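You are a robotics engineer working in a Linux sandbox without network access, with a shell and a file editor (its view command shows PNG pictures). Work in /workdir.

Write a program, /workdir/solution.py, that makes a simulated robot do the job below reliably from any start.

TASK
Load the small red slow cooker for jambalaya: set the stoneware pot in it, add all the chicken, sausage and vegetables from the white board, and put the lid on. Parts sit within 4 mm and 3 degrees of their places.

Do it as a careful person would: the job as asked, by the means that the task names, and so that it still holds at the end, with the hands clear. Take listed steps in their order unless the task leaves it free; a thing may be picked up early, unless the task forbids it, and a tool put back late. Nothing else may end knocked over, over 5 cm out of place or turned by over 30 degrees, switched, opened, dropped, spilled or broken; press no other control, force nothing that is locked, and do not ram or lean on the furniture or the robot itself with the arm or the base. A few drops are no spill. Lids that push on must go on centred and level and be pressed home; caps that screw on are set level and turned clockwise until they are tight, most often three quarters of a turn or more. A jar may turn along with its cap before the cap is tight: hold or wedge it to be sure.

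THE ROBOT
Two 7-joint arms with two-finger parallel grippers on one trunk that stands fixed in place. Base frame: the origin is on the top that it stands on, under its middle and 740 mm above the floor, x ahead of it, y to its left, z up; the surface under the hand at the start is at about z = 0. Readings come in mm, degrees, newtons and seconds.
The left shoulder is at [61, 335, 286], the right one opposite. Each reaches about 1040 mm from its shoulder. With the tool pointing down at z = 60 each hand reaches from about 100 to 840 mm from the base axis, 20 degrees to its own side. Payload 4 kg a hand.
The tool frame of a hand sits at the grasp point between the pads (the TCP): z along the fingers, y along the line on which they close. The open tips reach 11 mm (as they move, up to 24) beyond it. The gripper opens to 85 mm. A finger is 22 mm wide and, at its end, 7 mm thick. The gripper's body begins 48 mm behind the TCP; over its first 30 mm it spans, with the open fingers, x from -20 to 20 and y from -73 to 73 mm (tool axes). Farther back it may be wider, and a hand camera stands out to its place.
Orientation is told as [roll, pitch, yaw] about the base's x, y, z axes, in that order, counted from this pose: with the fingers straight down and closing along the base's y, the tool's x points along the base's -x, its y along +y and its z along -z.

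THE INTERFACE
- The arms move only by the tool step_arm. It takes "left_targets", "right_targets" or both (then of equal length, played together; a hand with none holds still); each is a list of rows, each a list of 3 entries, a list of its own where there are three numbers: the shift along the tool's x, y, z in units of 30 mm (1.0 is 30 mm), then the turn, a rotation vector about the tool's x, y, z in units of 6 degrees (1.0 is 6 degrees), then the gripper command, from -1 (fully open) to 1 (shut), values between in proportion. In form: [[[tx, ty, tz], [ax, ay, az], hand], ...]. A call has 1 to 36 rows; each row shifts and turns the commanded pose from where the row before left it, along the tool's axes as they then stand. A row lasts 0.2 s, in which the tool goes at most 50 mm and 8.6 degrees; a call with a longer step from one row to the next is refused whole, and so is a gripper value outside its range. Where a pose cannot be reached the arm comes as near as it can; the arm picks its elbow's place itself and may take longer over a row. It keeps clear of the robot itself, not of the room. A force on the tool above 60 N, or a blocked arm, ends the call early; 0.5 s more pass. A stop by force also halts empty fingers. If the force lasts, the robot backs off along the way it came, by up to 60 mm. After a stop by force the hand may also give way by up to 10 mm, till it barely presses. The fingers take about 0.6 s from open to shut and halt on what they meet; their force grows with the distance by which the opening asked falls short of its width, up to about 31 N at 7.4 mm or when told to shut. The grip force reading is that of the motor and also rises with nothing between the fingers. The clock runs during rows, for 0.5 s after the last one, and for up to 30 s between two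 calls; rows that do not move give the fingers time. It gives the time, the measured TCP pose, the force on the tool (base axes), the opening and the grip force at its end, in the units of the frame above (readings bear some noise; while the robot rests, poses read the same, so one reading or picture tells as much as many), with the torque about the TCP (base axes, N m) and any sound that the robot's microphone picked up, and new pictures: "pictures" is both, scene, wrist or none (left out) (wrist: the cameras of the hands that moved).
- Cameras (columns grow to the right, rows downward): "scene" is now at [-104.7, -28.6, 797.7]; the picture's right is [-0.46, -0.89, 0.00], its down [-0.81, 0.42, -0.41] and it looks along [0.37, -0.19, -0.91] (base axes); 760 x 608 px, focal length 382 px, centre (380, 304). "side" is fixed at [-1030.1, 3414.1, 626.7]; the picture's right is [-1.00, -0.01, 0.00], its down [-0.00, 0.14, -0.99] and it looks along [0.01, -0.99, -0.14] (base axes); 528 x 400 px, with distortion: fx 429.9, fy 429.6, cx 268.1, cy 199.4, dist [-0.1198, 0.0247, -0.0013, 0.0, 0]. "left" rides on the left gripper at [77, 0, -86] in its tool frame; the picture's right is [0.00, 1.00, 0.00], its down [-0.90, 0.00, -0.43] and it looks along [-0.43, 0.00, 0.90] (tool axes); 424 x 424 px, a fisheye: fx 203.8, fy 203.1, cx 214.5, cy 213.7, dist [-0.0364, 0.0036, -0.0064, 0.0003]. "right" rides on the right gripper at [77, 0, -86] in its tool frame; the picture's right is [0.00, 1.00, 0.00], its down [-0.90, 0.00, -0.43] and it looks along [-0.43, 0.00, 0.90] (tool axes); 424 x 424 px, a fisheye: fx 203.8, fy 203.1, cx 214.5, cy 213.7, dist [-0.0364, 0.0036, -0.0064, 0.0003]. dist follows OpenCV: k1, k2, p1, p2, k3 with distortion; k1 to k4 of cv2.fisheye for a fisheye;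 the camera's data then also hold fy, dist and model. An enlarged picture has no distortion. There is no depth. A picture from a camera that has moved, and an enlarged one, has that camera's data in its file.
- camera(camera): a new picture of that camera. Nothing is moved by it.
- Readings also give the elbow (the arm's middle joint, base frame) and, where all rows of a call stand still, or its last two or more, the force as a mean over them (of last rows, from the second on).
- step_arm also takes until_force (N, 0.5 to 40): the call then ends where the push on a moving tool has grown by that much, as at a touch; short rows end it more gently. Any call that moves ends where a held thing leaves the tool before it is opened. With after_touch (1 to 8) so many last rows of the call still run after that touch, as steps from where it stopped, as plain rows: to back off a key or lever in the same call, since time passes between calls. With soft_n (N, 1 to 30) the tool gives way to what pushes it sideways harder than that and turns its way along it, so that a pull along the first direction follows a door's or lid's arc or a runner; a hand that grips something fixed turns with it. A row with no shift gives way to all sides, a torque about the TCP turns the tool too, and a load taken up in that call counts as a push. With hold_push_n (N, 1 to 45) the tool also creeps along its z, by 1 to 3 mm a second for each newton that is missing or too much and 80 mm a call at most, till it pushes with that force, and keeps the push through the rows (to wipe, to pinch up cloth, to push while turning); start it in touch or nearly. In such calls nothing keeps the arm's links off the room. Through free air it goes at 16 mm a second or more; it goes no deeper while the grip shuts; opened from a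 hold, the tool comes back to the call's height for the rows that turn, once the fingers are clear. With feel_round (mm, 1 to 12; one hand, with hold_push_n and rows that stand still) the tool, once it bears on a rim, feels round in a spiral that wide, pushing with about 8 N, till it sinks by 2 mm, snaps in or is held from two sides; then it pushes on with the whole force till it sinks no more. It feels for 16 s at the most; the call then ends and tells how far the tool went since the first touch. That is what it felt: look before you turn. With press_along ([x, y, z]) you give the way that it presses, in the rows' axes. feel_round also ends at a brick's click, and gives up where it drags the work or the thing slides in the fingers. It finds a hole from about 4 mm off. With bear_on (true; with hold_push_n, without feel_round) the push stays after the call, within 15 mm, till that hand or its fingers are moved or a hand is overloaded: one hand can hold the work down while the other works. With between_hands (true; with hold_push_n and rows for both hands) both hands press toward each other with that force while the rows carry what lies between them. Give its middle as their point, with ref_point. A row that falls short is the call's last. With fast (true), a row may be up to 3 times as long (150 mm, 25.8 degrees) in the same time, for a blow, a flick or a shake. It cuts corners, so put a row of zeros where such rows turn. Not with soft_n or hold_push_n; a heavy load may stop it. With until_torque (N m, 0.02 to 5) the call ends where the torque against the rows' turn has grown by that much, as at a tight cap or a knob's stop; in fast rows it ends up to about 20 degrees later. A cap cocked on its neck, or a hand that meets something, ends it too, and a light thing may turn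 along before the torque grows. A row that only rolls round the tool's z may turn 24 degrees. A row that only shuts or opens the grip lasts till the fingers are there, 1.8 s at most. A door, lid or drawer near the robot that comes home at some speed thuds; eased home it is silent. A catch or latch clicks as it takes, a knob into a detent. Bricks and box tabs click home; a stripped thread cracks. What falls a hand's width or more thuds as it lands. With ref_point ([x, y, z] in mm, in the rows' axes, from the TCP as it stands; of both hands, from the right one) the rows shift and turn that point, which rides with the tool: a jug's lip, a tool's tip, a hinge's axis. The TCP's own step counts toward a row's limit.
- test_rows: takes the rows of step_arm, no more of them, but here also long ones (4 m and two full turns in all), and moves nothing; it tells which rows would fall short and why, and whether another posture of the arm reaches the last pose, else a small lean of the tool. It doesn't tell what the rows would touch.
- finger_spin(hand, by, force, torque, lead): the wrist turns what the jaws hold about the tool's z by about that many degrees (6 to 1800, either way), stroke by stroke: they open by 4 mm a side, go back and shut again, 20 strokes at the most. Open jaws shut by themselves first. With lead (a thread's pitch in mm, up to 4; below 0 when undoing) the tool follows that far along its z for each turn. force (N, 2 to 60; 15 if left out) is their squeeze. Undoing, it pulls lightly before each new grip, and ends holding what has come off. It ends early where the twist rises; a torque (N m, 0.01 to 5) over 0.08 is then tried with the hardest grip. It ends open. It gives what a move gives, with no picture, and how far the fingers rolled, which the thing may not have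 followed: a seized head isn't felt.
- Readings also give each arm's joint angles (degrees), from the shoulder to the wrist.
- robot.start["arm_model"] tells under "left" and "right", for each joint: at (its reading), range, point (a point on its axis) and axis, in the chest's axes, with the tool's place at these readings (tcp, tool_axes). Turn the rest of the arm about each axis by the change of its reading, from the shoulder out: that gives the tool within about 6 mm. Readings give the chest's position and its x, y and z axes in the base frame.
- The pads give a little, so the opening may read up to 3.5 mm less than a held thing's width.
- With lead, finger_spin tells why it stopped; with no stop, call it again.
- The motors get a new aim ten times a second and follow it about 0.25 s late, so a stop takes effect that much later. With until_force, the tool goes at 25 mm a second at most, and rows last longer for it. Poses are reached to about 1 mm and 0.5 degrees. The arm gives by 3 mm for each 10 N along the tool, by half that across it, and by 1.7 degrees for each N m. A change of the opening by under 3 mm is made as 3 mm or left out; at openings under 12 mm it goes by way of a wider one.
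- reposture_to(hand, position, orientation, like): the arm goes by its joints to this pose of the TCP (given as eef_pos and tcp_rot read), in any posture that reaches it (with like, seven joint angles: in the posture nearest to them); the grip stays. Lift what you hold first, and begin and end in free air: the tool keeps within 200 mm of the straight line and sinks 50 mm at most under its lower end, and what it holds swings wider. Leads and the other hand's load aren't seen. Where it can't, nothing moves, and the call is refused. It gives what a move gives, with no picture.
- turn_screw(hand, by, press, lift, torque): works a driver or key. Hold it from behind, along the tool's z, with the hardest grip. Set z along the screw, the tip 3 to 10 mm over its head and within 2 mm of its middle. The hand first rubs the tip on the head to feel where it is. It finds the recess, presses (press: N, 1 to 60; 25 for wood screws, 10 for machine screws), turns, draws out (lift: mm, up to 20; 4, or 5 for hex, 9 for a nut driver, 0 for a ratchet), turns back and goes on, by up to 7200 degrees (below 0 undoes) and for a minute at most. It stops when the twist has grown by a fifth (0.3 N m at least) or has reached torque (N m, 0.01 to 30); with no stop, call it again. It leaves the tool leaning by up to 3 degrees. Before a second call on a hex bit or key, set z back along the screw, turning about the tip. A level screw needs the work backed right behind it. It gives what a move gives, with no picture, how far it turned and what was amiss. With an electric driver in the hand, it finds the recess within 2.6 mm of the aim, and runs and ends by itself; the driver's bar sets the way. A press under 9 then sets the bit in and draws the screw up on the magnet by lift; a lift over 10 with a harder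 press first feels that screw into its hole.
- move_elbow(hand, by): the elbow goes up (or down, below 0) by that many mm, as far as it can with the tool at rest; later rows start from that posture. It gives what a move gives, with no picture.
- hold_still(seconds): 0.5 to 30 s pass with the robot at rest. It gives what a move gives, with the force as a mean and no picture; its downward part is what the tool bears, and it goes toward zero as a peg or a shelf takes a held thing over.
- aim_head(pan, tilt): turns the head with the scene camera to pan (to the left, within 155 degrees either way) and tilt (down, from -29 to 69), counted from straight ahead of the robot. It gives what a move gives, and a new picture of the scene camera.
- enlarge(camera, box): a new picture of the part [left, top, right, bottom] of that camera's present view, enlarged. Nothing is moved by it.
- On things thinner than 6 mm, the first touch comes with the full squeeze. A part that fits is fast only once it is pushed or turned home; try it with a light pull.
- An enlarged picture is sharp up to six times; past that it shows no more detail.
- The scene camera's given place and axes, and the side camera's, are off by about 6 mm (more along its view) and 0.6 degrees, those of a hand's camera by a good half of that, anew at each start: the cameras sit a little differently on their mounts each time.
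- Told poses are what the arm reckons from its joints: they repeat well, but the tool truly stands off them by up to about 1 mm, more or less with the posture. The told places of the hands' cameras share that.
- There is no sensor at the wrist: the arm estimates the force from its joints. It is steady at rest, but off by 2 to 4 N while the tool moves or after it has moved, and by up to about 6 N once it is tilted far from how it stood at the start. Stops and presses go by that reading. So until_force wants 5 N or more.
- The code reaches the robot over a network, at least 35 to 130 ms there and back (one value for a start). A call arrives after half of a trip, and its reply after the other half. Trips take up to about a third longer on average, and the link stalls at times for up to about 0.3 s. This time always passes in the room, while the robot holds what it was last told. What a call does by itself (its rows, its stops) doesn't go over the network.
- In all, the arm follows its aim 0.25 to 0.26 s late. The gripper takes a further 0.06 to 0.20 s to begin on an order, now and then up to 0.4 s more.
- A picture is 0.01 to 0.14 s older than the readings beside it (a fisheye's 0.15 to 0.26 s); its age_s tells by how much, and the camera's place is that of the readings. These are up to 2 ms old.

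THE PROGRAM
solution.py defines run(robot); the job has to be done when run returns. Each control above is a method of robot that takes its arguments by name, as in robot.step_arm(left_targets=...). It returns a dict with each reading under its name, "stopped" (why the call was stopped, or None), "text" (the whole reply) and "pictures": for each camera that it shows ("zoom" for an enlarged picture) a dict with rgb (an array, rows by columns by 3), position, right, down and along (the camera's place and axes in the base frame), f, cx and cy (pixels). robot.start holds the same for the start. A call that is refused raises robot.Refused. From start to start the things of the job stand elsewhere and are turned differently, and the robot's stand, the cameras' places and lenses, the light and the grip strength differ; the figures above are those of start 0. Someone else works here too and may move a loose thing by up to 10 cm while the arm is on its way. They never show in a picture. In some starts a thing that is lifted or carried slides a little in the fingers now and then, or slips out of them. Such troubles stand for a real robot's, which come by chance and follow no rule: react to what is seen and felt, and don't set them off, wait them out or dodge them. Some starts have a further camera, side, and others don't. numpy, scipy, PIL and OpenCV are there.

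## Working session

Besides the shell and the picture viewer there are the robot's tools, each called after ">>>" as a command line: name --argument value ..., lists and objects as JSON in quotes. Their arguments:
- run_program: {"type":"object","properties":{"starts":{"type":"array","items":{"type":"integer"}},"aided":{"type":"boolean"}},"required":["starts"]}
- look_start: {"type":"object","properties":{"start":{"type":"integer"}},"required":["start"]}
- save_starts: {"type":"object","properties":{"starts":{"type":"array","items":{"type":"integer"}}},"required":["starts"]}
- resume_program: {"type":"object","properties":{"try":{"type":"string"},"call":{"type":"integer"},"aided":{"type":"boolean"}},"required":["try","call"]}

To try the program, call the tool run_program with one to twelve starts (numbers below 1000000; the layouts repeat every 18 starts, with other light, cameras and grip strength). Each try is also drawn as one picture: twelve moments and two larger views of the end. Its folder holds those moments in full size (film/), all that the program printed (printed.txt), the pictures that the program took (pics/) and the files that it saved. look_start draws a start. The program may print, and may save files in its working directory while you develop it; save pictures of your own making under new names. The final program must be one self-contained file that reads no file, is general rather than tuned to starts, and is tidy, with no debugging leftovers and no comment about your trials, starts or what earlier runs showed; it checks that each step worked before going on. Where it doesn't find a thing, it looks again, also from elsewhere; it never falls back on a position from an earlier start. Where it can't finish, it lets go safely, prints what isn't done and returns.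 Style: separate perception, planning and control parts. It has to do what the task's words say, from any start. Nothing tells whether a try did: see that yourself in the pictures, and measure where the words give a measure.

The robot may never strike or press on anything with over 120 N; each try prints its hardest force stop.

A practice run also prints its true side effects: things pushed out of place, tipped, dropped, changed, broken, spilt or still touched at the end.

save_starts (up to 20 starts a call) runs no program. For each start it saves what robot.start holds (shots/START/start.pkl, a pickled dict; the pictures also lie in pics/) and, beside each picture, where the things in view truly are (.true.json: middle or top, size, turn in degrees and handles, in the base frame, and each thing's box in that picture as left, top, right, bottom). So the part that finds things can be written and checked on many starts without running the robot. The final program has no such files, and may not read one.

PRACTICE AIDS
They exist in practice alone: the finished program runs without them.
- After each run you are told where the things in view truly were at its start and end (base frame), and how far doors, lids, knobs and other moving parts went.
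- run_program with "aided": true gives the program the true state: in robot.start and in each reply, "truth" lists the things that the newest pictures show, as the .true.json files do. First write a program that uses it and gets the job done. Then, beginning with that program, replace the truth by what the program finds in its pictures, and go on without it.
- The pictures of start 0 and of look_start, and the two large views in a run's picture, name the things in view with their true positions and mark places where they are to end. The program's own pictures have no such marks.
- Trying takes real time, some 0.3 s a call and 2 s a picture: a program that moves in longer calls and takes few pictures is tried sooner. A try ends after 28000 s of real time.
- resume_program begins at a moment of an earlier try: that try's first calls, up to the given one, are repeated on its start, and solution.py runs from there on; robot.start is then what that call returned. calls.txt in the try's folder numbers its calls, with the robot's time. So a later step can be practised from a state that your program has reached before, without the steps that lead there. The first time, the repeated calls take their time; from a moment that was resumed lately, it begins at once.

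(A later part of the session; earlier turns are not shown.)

```bash
cd /workdir && cat src/2_plan.py
```

```text
# ---------------------------------------------------------------------------
# Planning
# ---------------------------------------------------------------------------

def tip_reach(opening):
    """How far the finger tips stand beyond the TCP."""
    return 24.0 - 57.0 + np.sqrt(57.0 ** 2 - (opening / 2 - 6.2) ** 2)


def hand_balls(opening):
    """Balls (x, y, z, radius) in the tool frame: the fingers, and the rest of the hand."""
    half, tip = opening / 2, tip_reach(opening)
    fingers = [(x, s * (half + out), tip - back, r)
               for s in (-1, 1) for x in (-6.5, 6.5)
               for out, back, r in ((3.5, 4.5, 4.5), (4, 14, 5), (5, 25, 6), (7, 36, 7.5))]
    body = [(0, s * y, z, r) for s in (-1, 1)
            for y, z, r in ((half + 17, tip - 52, 15), (38 + 0.42 * half, -58, 18), (50, -78, 19))]
    body += [(0, 0, -72, 26), (0, 0, -102, 38), (0, 0, -135, 42), (78, 0, -97, 21), (52, 0, -103, 13)]
    body += [(58, y, -150, 22) for y in (-28, 0, 28)] + [(-44, -7, -94, 14), (-44, 7, -94, 14), (-44, 0, -112, 16)]
    return np.array(fingers, float), np.array(body, float)


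def spin_z(angles):
    c, s, o = np.cos(angles), np.sin(angles), np.zeros_like(angles)
    return np.stack([c, -s, o, s, c, o, o, o, o + 1], -1).reshape(-1, 3, 3)


def spin_y(angles):
    c, s, o = np.cos(angles), np.sin(angles), np.zeros_like(angles)
    return np.stack([c, o, s, o, o + 1, o, -s, o, c], -1).reshape(-1, 3, 3)


class Kinematics:
    """One arm's geometry. All methods work on many postures at once."""

    # Inside these joint ranges the arm follows rows with the least joint motion.
    LOW = np.array([-150.0, -105, -150, 14, -150, -106, -150])
    HIGH = np.array([150.0, 105, 150, 139, 150, 106, 150])
    LINK_R = 46.0
    # Space that the robot keeps between its two arms, as an addition to a ball.
    GUARD = np.array([0.0, 0.0, 0.0, 24.0])

    def __init__(self, start, side):
        model = start["arm_model"][side]
        chest, origin = np.array(start["chest axes"]).T, np.array(start["chest position"])
        self.at = np.array(model["at"])
        self.points = np.array(model["point"]) @ chest.T + origin
        self.axes = unit(np.array(model["axis"]) @ chest.T)
        self.tcp = chest @ np.array(model["tcp"]) + origin
        self.tool = Rotation.from_matrix(chest @ np.array(model["tool_axes"]).T).as_matrix()
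        self.skew = np.array([np.cross(np.eye(3), a) for a in self.axes])
        tcp, tool, points, axes = (v[0] for v in self.forward(np.zeros((1, 7))))
        self.shoulder = at_height(points[0], points[1, 2])
        self.upper, self.fore = points[3, 2] - points[1, 2], points[5, 2] - points[3, 2]
        self.hand = tcp[2] - points[5, 2]
        across = unit(axes[1] * [1, 1, 0])
        self.frame = np.stack([np.cross(across, UP), across, UP], 1)
        self.signs = np.sign([a @ (across if i % 2 else UP) for i, a in enumerate(axes)])
        self.tool_at_zero = self.frame.T @ tool

    def forward(self, q):
        """TCP, tool axes, and a point and the axis of each joint."""
        angle = np.radians(q - self.at)[:, :, None, None]
        spins = np.eye(3) + np.sin(angle) * self.skew + (1 - np.cos(angle)) * (self.skew @ self.skew)
        R, t = np.tile(np.eye(3), (len(q), 1, 1)), np.zeros((len(q), 3))
        points, axes = [], []
        for i in range(7):
            points.append(R @ self.points[i] + t)
            axes.append(R @ self.axes[i])
            R = R @ spins[:, i]
            t = points[-1] - R @ self.points[i]
        return R @ self.tcp + t, R @ self.tool, np.stack(points, 1), np.stack(axes, 1)

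    def pose(self, q):
        p, R, _, _ = self.forward(q[None])
        return Pose(p[0], R[0])

    def settle(self, q, p, R, rounds):
        """Least joint motion from q to the poses; also tells which were reached."""
        for _ in range(rounds + 1):
            now, axes_now, points, axes = self.forward(q)
            error = np.concatenate([(p - now) / 1000, np.cross(axes_now, R, axis=1).sum(2) / 2], 1)
            J = np.concatenate([np.cross(axes, now[:, None] - points) / 1000, axes], 2)
            gain = np.linalg.solve(J.transpose(0, 2, 1) @ J + 1e-5 * np.eye(6), error[..., None])
            q = q + np.clip(np.degrees(J @ gain)[..., 0], -20, 20)
        return q, np.abs(error).max(1) < 2e-3

    def within(self, q):
        return np.all((q >= self.LOW) & (q <= self.HIGH), -1)

    def postures(self, poses, rolls=(-50, -25, 0, 25, 50)):
        """Elbow-up postures for the poses, and for each the index of its pose."""
        index = np.repeat(np.arange(len(poses)), len(rolls))
        p, R = np.array([a.p for a in poses])[index], np.array([a.R for a in poses])[index]
        wrist = (p - self.hand * R[:, :, 2] - self.shoulder) @ self.frame
        bend = ((wrist ** 2).sum(1) - self.upper ** 2 - self.fore ** 2) / (2 * self.upper * self.fore)
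        t4 = np.arccos(np.clip(bend, -1, 1)) * self.signs[3]
        t3 = np.radians(np.tile(rolls, len(poses)).astype(float))
        lower = np.stack([np.sin(t4) * np.cos(t3), np.sin(t4) * np.sin(t3), np.cos(t4)], 1) * self.fore
        out = np.hypot(wrist[:, 0], wrist[:, 1]) * self.signs[3]
        skew = np.arcsin(np.clip(lower[:, 1] / out, -1, 1))
        t1 = np.arctan2(wrist[:, 1] / out, wrist[:, 0] / out) - skew
        t2 = np.arctan2(out * np.cos(skew), wrist[:, 2]) - np.arctan2(lower[:, 0], lower[:, 2] + self.upper)
        forearm = self.frame @ spin_z(t1) @ spin_y(t2) @ spin_z(t3) @ spin_y(t4)
        W = forearm.transpose(0, 2, 1) @ R @ self.tool_at_zero.T
        s = self.signs[5]
        t6 = s * np.arccos(np.clip(W[:, 2, 2], -1, 1))
        t5, t7 = np.arctan2(s * W[:, 1, 2], s * W[:, 0, 2]), np.arctan2(s * W[:, 2, 1], -s * W[:, 2, 0])
        q = wrap(np.degrees(np.stack([t1, t2, t3, t4, t5, t6, t7], 1)) * self.signs)
        q, reached = self.settle(q, p, R, 3)
        good = reached & self.within(q)
        return q[good], index[good]

    def reaches(self, poses):
        """Which of the poses some posture reaches."""
        return np.isin(np.arange(len(poses)), self.postures(poses)[1])

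    def balls(self, q, opening):
        """Balls of the fingers, of the rest of the hand, and of the arm's links."""
        p, R, points, _ = self.forward(q)
        parts = []
        for local in hand_balls(opening):
            centres = p[:, None] + local[:, :3] @ R.transpose(0, 2, 1)
            parts.append(np.concatenate([centres, np.broadcast_to(local[:, 3:], (len(q), len(local), 1))], 2))
        chain = (points[:, 1], points[:, 3], points[:, 5], p - 175 * R[:, :, 2])
        links = [a + (b - a) * s for a, b, n in zip(chain, chain[1:], (8, 7, 3)) for s in np.arange(1, n + 1) / n]
        radii = np.full((len(q), len(links), 1), self.LINK_R)
        radii[:, (6, 7, 8, 14)] += 12
        return parts + [np.concatenate([np.stack(links, 1), radii], 2)]

    def column(self):
        """Balls of the fixed part, from the table to the shoulder."""
        return np.array([(*self.shoulder[:2], z, 50.0) for z in np.linspace(20, self.shoulder[2], 7)])


def ring_distance(points, centre, inner, outer, top):
    """Distance of points to an upright tube that stands on the table."""
    r = np.hypot(points[..., 0] - centre[0], points[..., 1] - centre[1])
    side = np.maximum(r - outer, inner - r) if inner else r - outer
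    above = points[..., 2] - top
    return np.hypot(np.maximum(side, 0), np.maximum(above, 0)) + np.minimum(np.maximum(side, above), 0)


def ball_distance(points, balls):
    flat = points.reshape(-1, 3)
    squares = (flat ** 2).sum(1)[:, None] - 2 * flat @ balls[:, :3].T + (balls[:, :3] ** 2).sum(1)
    return (np.sqrt(np.maximum(squares, 0)) - balls[:, 3]).min(1).reshape(points.shape[:-1])


MAST = np.array([(0, 0, 15, 54), (0, 0, 55, 48)]
                + [(x, y, 108, 24) for x in range(-100, 70, 20) for y in (-9, 9)]
                + [(-0.2 * z + 20, 0, z, 32) for z in range(130, 700, 35)] + [(-105, 0, 780, 90)], float)


def tab_balls(vessel, angle, radius, aside, z, size):
    """Balls for a pair of parts that stand out of a vessel, at an angle from its handles."""
    yaw = vessel.yaw + angle
    return np.array([(*vessel.centre + r * heading(yaw) + s * heading(yaw + 90) + z * UP, size)
                     for r in (-radius, radius) for s in (-aside, 0, aside)])


class Obstacles:
    """What the arms must keep off, as simple solids: the scene without the thing to be handled, and further balls."""

    def __init__(self, scene, balls=(), without=None):
        (self.back_wall, self.side_wall), self.leaflets = scene.walls, scene.leaflets
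        cooker, pot, lid = (None if thing is without else thing for thing in (scene.cooker, scene.pot, scene.lid))
        self.tubes, balls = [], [MAST, *balls]
        if cooker:
            self.tubes += [(cooker.centre, COOKER_WELL_R, COOKER_R, COOKER_TOP)]
            if cooker.yaw is not None:
                balls += [tab_balls(cooker, 0, 120, 20, 70, 15), tab_balls(cooker, 90, 114, 25, 50, 15)]
        if pot:
            self.tubes += [(pot.centre, POT_INNER_R - 2, POT_R, pot.centre[2] + POT_TOP)]
            if pot.yaw is not None:
                balls += [tab_balls(pot, 0, 116, 16, POT_TOP - 10, 11)]
        if lid:
            self.tubes += [(lid.centre, 0, r, lid.centre[2] + z)
                           for r, z in ((LID_R, 12), (0.7 * LID_R, LID_DOME), (KNOB_R, LID_TOP))]
        self.balls = np.vstack(balls)

    def in_sight(self, eye, place):
        """Whether the line from a place to the eye is clear."""
        return self.distance(np.linspace(place, eye, 40)[:30]).min() > 0

    def in_the_open(self, place):
        """Whether a piece of food could lie at this place."""
        inside = any(level_distance(place, centre) < outer for centre, _, outer, _ in self.tubes)
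        return not inside and place[0] > -40 and self.distance(place + [[0, 0, 0], [12, 0, 0]]).min() > 4

    def distance(self, points):
        x, y, z = np.moveaxis(points, -1, 0)
        nearest = np.minimum(self.back_wall - x, y - self.side_wall)
        slant = np.hypot(LEAFLET_TOP, LEAFLET_DEPTH)
        for a, b in self.leaflets:
            along = unit(b - a)
            s = (x - a[0]) * along[0] + (y - a[1]) * along[1]
            behind = (x - a[0]) * along[1] - (y - a[1]) * along[0]
            face = np.maximum((z * LEAFLET_DEPTH - behind * LEAFLET_TOP) / slant, z - LEAFLET_TOP)
            beside = np.maximum(-s, s - np.linalg.norm(b - a))
            nearest = np.minimum(nearest, np.maximum(face, beside))
        for tube in self.tubes:
            nearest = np.minimum(nearest, ring_distance(points, *tube))
        return np.minimum(nearest, ball_distance(points, self.balls))


@dataclass
class Plan:
    """A chosen route. The hand rises to lead[0], then crosses to lead[1], by the path's postures if there are any."""
    index: int
    lead: list
    path: list
    route: list
    score: float


class Planner:
    """Finds postures and paths for one arm among obstacles."""

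    # Room that the links want more than the hand does.
    LINK_MARGIN = 12.0

    def __init__(self, kinematics, obstacles, opening):
        self.kin, self.obstacles, self.opening = kinematics, obstacles, opening

    def room(self, q, fingers=True):
        """Least free space around the arm in each posture."""
        tips, hand, links = self.kin.balls(q, self.opening)
        body = np.concatenate([hand, links + [0, 0, 0, self.LINK_MARGIN]], 1)
        free = np.minimum(self.obstacles.distance(body[..., :3]), body[..., 2] - 20) - body[..., 3]
        outer = np.concatenate([hand, links[:, -4:]], 1)
        own = ball_distance(outer[..., :3], self.kin.column()) - outer[..., 3] - self.LINK_MARGIN
        folded = np.linalg.norm(hand[:, :, None, :3] - links[:, None, :5, :3], axis=3).min(2) - hand[..., 3]
        least = np.min([free.min(1), own.min(1), folded.min(1) - self.kin.LINK_R - self.LINK_MARGIN], 0)
        if fingers:
            least = np.minimum(least, (self.obstacles.distance(tips[..., :3]) - tips[..., 3]).min(1))
        return least

    def follow(self, q, routes, fingers=True):
        """Foresees how postures follow straight rows through their routes of poses.

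        Returns the last postures and the least room on the way (-inf where out of reach).
        """
        least = self.room(q, fingers)
        p, R, _, _ = self.kin.forward(q)
        for poses in zip(*routes):
            shift = np.array([a.p for a in poses]) - p
            spin = Rotation.from_matrix(np.array([a.R for a in poses]) @ R.transpose(0, 2, 1)).as_rotvec()
            steps = int(np.ceil(max(np.linalg.norm(shift, axis=1).max() / 25,
                                    np.linalg.norm(spin, axis=1).max() / 0.12, 1)))
            part = Rotation.from_rotvec(spin / steps).as_matrix()
            least[np.linalg.norm(spin, axis=1) > np.radians(170)] = -np.inf  # half a turn may go either way
            for _ in range(steps):
                p, R = p + shift / steps, part @ R
                before = q
                q, reached = self.kin.settle(q, p, R, 2)
                sound = reached & self.kin.within(q) & (np.abs(q - before).max(1) < 18)
                least = np.where(sound, np.minimum(least, self.room(q, fingers)), -np.inf)
        return q, least

    def sweep_room(self, a, b, lowest):
        """Least room on the straight joint path from a to b; the TCP has to stay above lowest."""
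        q = np.linspace(a, b, int(np.abs(b - a).max() / 2.5) + 2)
        if self.kin.forward(q)[0][:, 2].min() < lowest:
            return -np.inf
        return self.room(q).min()

    def path(self, start, goal, wanted=20.0):
        """Postures that lead from start to goal by straight joint paths, or None."""
        ends = np.array([start, goal])
        needed = min(wanted, self.room(ends).min() - 3)
        lowest = min(self.kin.forward(ends)[0][:, 2].min() - 15, 120)

        def clear(a, b):
            return bool(self.sweep_room(a, b, lowest) >= needed)

        if clear(start, goal):
            return [goal]
        random = np.random.default_rng(0)
        for spread in (12, 25, 45):
            share = random.uniform(0, 1, (400, 1))
            vias = start + share * (goal - start) + random.normal(0, spread, (400, 7))
            vias = np.clip(vias, self.kin.LOW, self.kin.HIGH)
            vias = vias[(self.room(vias) > needed + 10) & (self.kin.forward(vias)[0][:, 2] > lowest + 30)]
            vias = vias[np.argsort(np.linalg.norm(vias - start, axis=1) + np.linalg.norm(vias - goal, axis=1))][:60]
            firsts, lasts = [], []
            for via in vias:
                first, last = clear(start, via), clear(via, goal)
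                if first and last:
                    return [via, goal]
                firsts += [via] * first
                lasts += [via] * last
            for a, b in itertools.product(firsts[:8], lasts[:8]):
                if clear(a, b):
                    return [a, b, goal]
        return None

    def rise(self, now, height):
        """The posture after going straight up toward a height, as far as there is reach and room."""
        here = self.kin.pose(now)
        lifts = max(height - here.p[2], 0) * np.linspace(1, 0.2, 5)
        q, room = self.follow(np.tile(now, (len(lifts), 1)), [[here.shifted(lift * UP)] for lift in lifts])
        free = np.flatnonzero(room >= min(self.room(now[None])[0] - 2, 3))
        return q[free[0]] if len(free) else now

    def choose(self, now, routes, costs, wanted=15.0, fingers=True, safe=SAFE_HEIGHT):
        """The best of some routes of poses, with the way to its first pose; None if all are blocked."""
        raised = self.rise(now, safe)[None]
        top = self.kin.pose(raised[0])
        leads = [[top, first.shifted(UP * max(safe - first.p[2], 0))] for first, *_ in routes]
        q, index = self.kin.postures([lead[1] for lead in leads])
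        straight, lead_room = self.follow(np.repeat(raised, len(routes), 0), [lead[1:] for lead in leads])
        direct = np.flatnonzero(lead_room >= min(wanted, self.room(raised)[0] - 1))
        q, index = np.vstack([straight[direct], q]), np.r_[direct, index]
        free = self.room(q) > 3
        q, index, by_rows = q[free], index[free], (np.arange(len(q)) < len(direct))[free]
        if not len(q):
            return None
        _, room = self.follow(q, [routes[i] for i in index], fingers)
        effort = np.abs(q - now).max(1) * np.where(by_rows, 0.02, 0.05) + 3 * ~by_rows + 0.02 * np.abs(q[:, 2])
        score = np.minimum(room, wanted) - effort - np.asarray(costs)[index]
        for j in [j for j in np.argsort(-score) if room[j] > 1][:5]:
            path = [] if by_rows[j] else self.path(raised[0], q[j])
            if path is not None:
                return Plan(index[j], leads[index[j]], path, routes[index[j]], score[j])
        return None


def pointing_down(yaw):
    return turn(UP, yaw) @ TOOL_DOWN


def camera_pose(eye, R):
    """Tool pose with these axes that puts the hand camera at the eye."""
    return Pose(eye - R @ CAMERA_AT, R)


def look_poses(target, distance, lean, yaws):
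    """Tool poses whose camera looks at the target from a distance, along lines that lean so far from upright."""
    tilts = [turn(heading(azimuth), lean) for azimuth in (range(0, 360, 45) if lean else [0])]
    return [camera_pose(target + distance * tilt @ UP, tilt @ pointing_down(yaw)) for tilt in tilts for yaw in yaws]


def backed(pose, distance):
    """The pose drawn back along the fingers."""
    return pose.shifted(-distance * pose.R[:, 2])


def rim_grip(centre, azimuth, flip, lean=25.0):
    """Tool pose that pinches the pot's rim with the outer finger tip far down on the wall, which keeps the pot level."""
    out, s, c = heading(azimuth), np.sin(np.radians(lean)), np.cos(np.radians(lean))
    along, across = -s * out - c * UP, c * out - s * UP
    flange = (POT_R - 0.6) * out + (POT_FLANGE + 0.6) * UP
    width = (flange - POT_INNER_R * out - POT_LEDGE * UP) @ across
    depth = (POT_R - 0.6 - POT_BODY_R) / (s - POT_TAPER * c)
    tcp = flange + (depth - tip_reach(width)) * along - width / 2 * across
    y = across * flip
    return Pose(centre + tcp, np.stack([np.cross(y, along), y, along], 1))


def pot_release(pose):
    """Lowers the pot from where the outer finger meets the cooker.

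    The far side is tilted down onto its seat, the fingers open, and the near side slides down the outer
    finger as that leans back and draws out.
    """
    out = -unit(pose.R[:, 2] * [1, 1, 0])
    side, axis = np.sign(pose.R[:, 1] @ out), np.cross(out, UP)
    tip = backed(pose, -tip_reach(20)).p + 9 * side * pose.R[:, 1]
    tilted = pose.turned(tip, turn(axis, 13.5)).shifted(3 * UP)
    opened = tilted.shifted(2 * UP - 7 * side * tilted.R[:, 1])
    leaned = opened.turned(tip + 5 * UP, turn(axis, -26))
    clear = leaned.shifted(26 * out)
    return [tilted, opened, leaned, clear, backed(clear, 55)]


def pot_routes(pot, cooker):
    """Ways to carry the pot: before the grip, the grip, just lifted, five poses aloft, in the cooker, the release."""
    routes, costs = [], []
    least = wrap(cooker.yaw - pot.yaw, 180)
    twists = (least, least - np.copysign(180, least))
    for aside, lug, flip, twist in itertools.product(range(30, 151, 8), (0, 180), (-1, 1), twists):
        def held(share, z):
            place = pot.centre + share * (cooker.centre - pot.centre)
            return rim_grip(at_height(place, z), pot.yaw + lug + aside + share * twist, flip)
        grip, lowest = held(0, 0), held(1, POT_SEAT + 44)
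        aloft = [held(share, COOKER_TOP + 32) for share in np.linspace(0, 1, 5)]
        routes.append([backed(grip, 90), grip, held(0, 30), *aloft, lowest, *pot_release(lowest)])
        costs.append(0.02 * abs(twist))
    return routes, costs


def lug_routes(pot, cooker):
    """Ways to pinch the seated pot across a lug and slide it toward its place: above, pinch, the slide, above."""
    twist = wrap(cooker.yaw - pot.yaw, 180)
    twist = np.clip(twist + np.clip(0.15 * twist, -0.6, 0.6), -40, 40)  # the fingers give a little
    shift = (cooker.centre - pot.centre) * [1, 1, 0]
    shares = np.linspace(0, 1, int(abs(twist) / 8) + 2)[1:]
    routes = []
    for yaw, flip in itertools.product((pot.yaw, pot.yaw + 180), (-90, 90)):
        middle = pot.centre + (POT_INNER_R + POT_LUG_R) / 2 * heading(yaw) + (POT_TOP + 5) * UP
        pinch = Pose(middle, pointing_down(yaw + flip))
        slide = [pinch.turned(pot.centre, turn(UP, share * twist)).shifted(share * shift) for share in shares]
        routes.append([backed(pinch, 60), pinch, *slide, backed(slide[-1], 60)])
    return routes, np.zeros(len(routes))


def piece_routes(piece, pitches, rolls, shunned=()):
    """Ways to take a piece of food (before the grip, the grip, lifted, drawn back), with costs and widths.

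    Grips across a narrow, steady width with the bare table under the fingers cost least; shunned yaws cost more.
    """
    yaws = np.arange(0, 180, 7.5)
    extents = piece.outline @ heading(yaws + 90)[:, :2].T
    widths, middles = np.ptp(extents, axis=0), (extents.max(0) + extents.min(0)) / 2
    unsteady = widths - ndimage.minimum_filter1d(widths, 11, mode="wrap")
    choices = []
    for yaw, width, middle, wobble in zip(yaws, widths, middles, unsteady):
        place = at_height(piece.centre + middle * heading(yaw + 90), BOARD_TOP)
        aside = np.linspace(width / 2 + 4, width / 2 + 20, 9)
        footprint = (place + np.linspace(-14, 14, 9)[:, None, None] * heading(yaw)
                     + np.r_[-aside, aside][:, None] * heading(yaw + 90))
        raised, taken = read_ground(piece.view, footprint)
        cost = 1.2 * wobble + 0.3 * width + 12 * min(raised, 0.5) + 60 * taken
        cost += 7 * sum(abs(wrap(yaw - other, 180)) < 25 for other in shunned)
        choices.append((cost, yaw, at_height(place, BOARD_TOP if raised > 0.45 else 0), width))
    choices.sort(key=lambda choice: choice[0])
    routes, costs, across = [], [], []
    for cost, yaw, place, width in choices[:12]:
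        for flip, pitch, roll in itertools.product((0, 180), pitches, rolls):
            R = turn(heading(yaw + 90), pitch) @ turn(heading(yaw), roll) @ pointing_down(yaw + flip)
            dip = 11 * abs(R[2, 0]) + (width / 2 + 18) * abs(R[2, 1])
            tips = place + 11 * R[:, 2] * [1, 1, 0] + (2.5 + dip) * UP
            grip = backed(Pose(tips, R), tip_reach(20))
            routes.append([backed(grip, 85), grip, grip.shifted(12 * UP), backed(grip.shifted(12 * UP), 85)])
            costs.append(cost - choices[0][0] + 0.12 * abs(pitch) + 0.4 * abs(roll))
            across.append(width)
    return routes, np.array(costs), across


def hover_poses(pot):
    """Poses high over the middle of the pot."""
    return [Pose(at_height(pot.centre, SAFE_HEIGHT + 30), pointing_down(yaw)) for yaw in ALL_YAWS]


def drop_routes(pot, contents):
    """Ways to let a piece go just over the pot's floor, or over the food where that is full: above, and in it."""
    spots = [pot.centre + r * heading(a) for r, step in ((44, 30), (22, 60), (0, 360)) for a in range(0, 360, step)]
    routes, costs = [], []
    for spot, yaw in itertools.product(spots, ALL_YAWS):
        free = np.linalg.norm((contents - spot)[:, :2], axis=1).min(initial=26)
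        low = Pose(spot + (POT_FLOOR + 53 - free + tip_reach(20)) * UP, pointing_down(yaw))
        routes.append([Pose(at_height(low.p, SAFE_HEIGHT), low.R), low])
        costs.append(-0.5 * free - 0.08 * level_distance(spot, pot.centre))
    return routes, costs


def lid_routes(lid, pot):
    """Ways to carry the lid by its knob: before the grip, the grip, aloft, over the pot, on the pot."""
    routes, costs = [], []
    to_tcp = (LID_TOP - 15 + tip_reach(2 * KNOB_R)) * UP
    for yaw, twist in itertools.product(range(0, 360, 20), (-60, -30, 0, 30, 60)):
        grip = Pose(lid.centre + to_tcp, pointing_down(yaw))
        seated = Pose(pot.centre + POT_LEDGE * UP + to_tcp, pointing_down(yaw + twist))
        over = seated.shifted(26 * UP)
        routes.append([backed(grip, 85), grip, Pose(at_height(grip.p, over.p[2]), grip.R), over, seated])
        costs.append(0.04 * abs(twist))
    return routes, costs
```

```bash
cd /workdir && cat src/3_control.py; cat dbg.py; cat lg.sh; cat ed.py
```

```text
# ---------------------------------------------------------------------------
# Control
# ---------------------------------------------------------------------------

class Link:
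    """Calls the robot, keeps its latest readings, and counts how often an arm has run into something."""

    def __init__(self, robot):
        self.robot, self.latest, self.knocks = robot, robot.start, 0

    def call(self, control, **arguments):
        reply = getattr(self.robot, control)(**arguments)
        if "left_eef_pos" in reply:
            self.latest = reply
            self.knocks += any(cause in (reply["stopped"] or "") for cause in ("passed its limit", "blocked"))
        watch(self,control,reply)  #D
        return reply


class Arm:
    """Moves one arm and its gripper, and keeps track of the commanded pose."""

    MAX_ROWS = 36

    def __init__(self, link, side):
        self.link, self.side = link, side
        self.kin = Kinematics(link.robot.start, side)
        self.camera = Camera()
        self.aim, self.opening = self.pose, FULL_OPENING

    def reading(self, name):
        return np.array(self.link.latest[f"{self.side}_{name}"], float)

    @property
    def pose(self):
        R = Rotation.from_euler("xyz", self.reading("tcp_rot"), degrees=True).as_matrix()
        return Pose(self.reading("eef_pos"), R @ TOOL_DOWN)

    @property
    def q(self):
        return self.reading("joint angles")

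    @property
    def width(self):
        return float(self.reading("gripper_width"))

    @property
    def grip_force(self):
        return float(self.reading("grasp_force"))

    @property
    def holds(self):
        """Whether the fingers bear on something."""
        return self.width > 8 and self.grip_force > 0.35

    def carries_food(self):
        """Whether a piece is in the fingers. A tomato may be held too lightly to be felt, but it can be seen."""
        return self.holds or red_in_fingers(self.look(), self.pose)

    def row(self, start, end, opening):
        spin = Rotation.from_matrix(start.R.T @ end.R).as_rotvec(degrees=True)
        return [(start.R.T @ (end.p - start.p) / 30).tolist(), (spin / 6).tolist(),
                float(np.clip(1 - 2 * opening / FULL_OPENING, -1, 1))]

    def play(self, poses, openings, **options):
        """One row per pose. Returns why the arm stopped early, or None."""
        for first in range(0, len(poses), self.MAX_ROWS):
            part = slice(first, first + self.MAX_ROWS)
            rows = [self.row(*step) for step in zip([self.aim] + poses[part], poses[part], openings[part])]
            reply = self.link.call("step_arm", **{f"{self.side}_targets": rows}, **options)
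            self.opening = openings[part][-1]
            trouble = reply["stopped"] or ("out of reach" if "out of reach" in reply["text"] else None)
            self.aim = self.pose if trouble else poses[part][-1]
            if trouble:
                return trouble
        return None

    def move(self, *route, speed=150.0, spin=30.0, opening=None, rest=0, **options):
        """Straight rows through the route's poses, eased in and out (mm and degrees a second)."""
        poses, last = [], self.aim
        for goal in route:
            distance, angle = last.gap(goal)
            if distance < 0.2 and angle < 0.1 and opening is None:
                continue
            count = int(np.ceil(5 * max(distance / speed, angle / spin, 0.01)))
            steps = np.ones(count) if count < 2 else np.r_[0.5, np.ones(count - 1), 0.5]
            poses += [last.toward(goal, share) for share in np.cumsum(steps) / steps.sum()]
            last = goal
        poses += [last] * rest
        return self.play(poses, [self.opening if opening is None else opening] * len(poses), **options)

    def feel(self, goal, slack=1.0, speed=20.0, force=7.0):
        """Goes to the goal but stops at a touch. A stop short of the slack counts if it recurs. Gives the way left."""
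        left = np.inf
        for _ in range(4):
            stopped = self.move(goal, speed=speed, until_force=force)
            before, left = left, self.aim.gap(goal)[0]
            print('  feel',round(left,1),stopped and stopped[:70],self.reading('force'))  #D
            if not stopped or left < slack or before - left < 3:
                break
        return left

    def grip(self, opening, rest=2):
        self.play([self.aim] * rest, [opening] * rest)
        return self.width

    def touches(self, opening):
        """Closes to this opening by way of a wider one, as the gripper makes no small moves, and feels for a touch."""
        self.play([self.aim] * 2, [opening + 7.5, opening])
        forces = [self.grip_force]
        while forces[0] > 0.3 and len(forces) < 3:
            self.link.call("hold_still", seconds=0.5)
            forces.append(self.grip_force)
        if forces[0] > 0.3: print('   pinch',round(opening,1),self.width,round(np.mean(forces),1))  #D
        return np.mean(forces) > (0.6 if self.width - opening > 0.45 else 1.1)

    def pinch(self, width, squeeze):
        """Takes a soft thing of about this width, asking for so much less than it measures. Tells whether it is held.

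        Asked for 1 to 2 mm less than what it holds, the gripper may hunt at full force:
        so the touch is felt for in tiny steps and then passed in one.
        """
        opening = width + 5
        while opening > 14:
            if self.touches(opening):
                if not squeeze:
                    print('   deep',round(self.opening,1),self.width,self.grip_force)  #D
                    return True
                opening = self.grip(self.width - squeeze)
                print('   deep',round(self.opening,1),self.width,self.grip_force)  #D
                if self.grip_force > 4:
                    return True
            opening -= 0.4
        return False

    def let_go(self, opening, away):
        self.grip(opening, 3)
        self.move(away, speed=90)

    def set_down(self):
        """Lowers what the hand holds, if anything, till it rests, and lets it go."""
        if self.holds:
            self.feel(Pose(at_height(self.aim.p, 28), self.aim.R), speed=25)
            self.let_go(self.width + 15, backed(self.aim, 60))

    def look(self):
        """A picture of the hand camera, taken at rest."""
        self.link.call("hold_still", seconds=0.5)
        return View(self.link.call("camera", camera=self.side)["pictures"][self.side], self.camera)

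    def sync(self):
        """Takes the measured pose for the commanded one; for a hand that bears no load."""
        pose = self.pose
        self.aim = Pose(pose.p, self.aim.R if self.aim.gap(pose)[1] < 1 else pose.R)

    def approach(self, plan, speed=200.0, spin=38.0):
        """Brings the hand to the first pose of a plan. Returns why the arm stopped early, or None."""
        raised, above = plan.lead
        route = [self.aim.shifted(raised.p - self.kin.pose(self.q).p), above, plan.route[0]]
        if plan.path:
            trouble = self.move(route[0], speed=speed) or self.travel(plan.path)
            if trouble:
                return trouble
            route = route[1:]
        return self.move(*route, speed=speed, spin=spin)

    def travel(self, path):
        """Goes by the joints through the postures. Returns why the arm stopped early, or None."""
        for goal in path:
            start = self.q
            legs = int(np.ceil(np.abs(goal - start).max() / 45 + 1e-6))
            for q in np.linspace(start, goal, legs + 1)[1:]:
                pose = self.kin.pose(q)
                angles = Rotation.from_matrix(pose.R @ TOOL_DOWN).as_euler("xyz", degrees=True)
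                try:
                    reply = self.link.call("reposture_to", hand=self.side, position=pose.p.tolist(),
                                           orientation=angles.tolist(), like=q.tolist())
                except self.link.robot.Refused as refusal:
                    return str(refusal)
                self.aim = self.pose if reply["stopped"] else pose
                if reply["stopped"]:
                    return reply["stopped"]
        return None


np.set_printoptions(precision=1,suppress=True,linewidth=200,legacy='1.25')
STD=('time_s','left_','right_','chest','head pan','stops so')
def extra(r): return ' | '.join(l for l in r['text'].split('\n') if not l.startswith(STD) and 'joints allow' not in l)
def show(a,tag=''):
    r=a.link.latest;h=a.side
    print(tag,h[0],r['time_s'],r[h+'_eef_pos'],r[h+'_tcp_rot'],'err',np.round(a.aim.gap(a.pose),1),'F',r[h+'_force'],'M',r[h+'_moment'],'w',r[h+'_gripper_width'],'q',np.round(r[h+'_joint angles']).astype(int))
def truth(r,name):
    t=r.get('truth',[]);t=t['things'] if isinstance(t,dict) else t
    return [a for a in t if name in a['name'] and 'size' in a]
def watch(link,control,reply):
    link.n=getattr(link,'n',0)+1
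    if reply.get("pictures"): link.seen=reply;link.pics=getattr(link,"pics",[])+[link.n]
    x=extra(reply) if control!='camera' else ''
    if x and 'as much as was asked' not in x: print('    !',link.n,control,x[:260])
def check(job,what,v):
    r=job.link.seen;n={'cooker':'slow cooker','pot':'stoneware','lid':'small glass','piece':''}[what]
    T=truth(r,n);out=f'  {what} {v.centre} {getattr(v,"yaw",None) and round(v.yaw,1)}'
    if T:
        t=min(T,key=lambda t:level_distance(t['centre'],v.centre));c=np.array(t['centre'],float)
        if what=='cooker': c=c+8*heading(t['yaw']-90)
        out+=f" TRUE {t['name']} err {(v.centre-c)[:2]} z {t['foot_top_z']} yaw {t['yaw']} tilt {t['tilt']}"
        if getattr(v,'yaw',None) is not None: out+=f" yawerr {wrap(v.yaw-t['yaw'],180):.1f}"
    if T or what!='piece': print(out)
def report(job):
    s=job.scene;print('SURVEY t',job.link.latest['time_s'],s.walls,'leaf',[np.r_[a[:2],b[:2]].round() for a,b in s.leaflets],*[(n,getattr(s,n) and getattr(s,n).centre) for n in('cooker','pot','lid')])
    print('   ',len(s.food),*[f'{p.kind}({p.centre[0]:.0f},{p.centre[1]:.0f})' for p in sorted(s.food,key=lambda p:p.kind)])
import builtins
def print(*a,**k):
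    with open('log.txt','a') as f: builtins.print(*a,file=f,**k)
import sys
_add=FoodAdding.add
def _logged(self,*a):
    try: _add(self,*a)
    except Failure as f: print('FAILED piece',f);raise
FoodAdding.add=_logged
#!/bin/sh
# lg.sh run-prefix: the notable lines of each log
for d in /workdir/runs/$1_*; do echo "== $(basename $d)"; grep -h "${2:-FAILED\|  !\|not confirmed\|Stopped\|Not done\|may not\|not seen going\|^end\|begin path}" $d/log.txt | cut -c1-${W:-170}; done
def sub(f,a,b):
    p='/workdir/src/'+f;s=open(p).read();assert s.count(a)==1,(f,a,s.count(a));open(p,'w').write(s.replace(a,b))
H,P,L,C,T='0_head.py','1_perception.py','2_plan.py','3_control.py','4_task.py'
```

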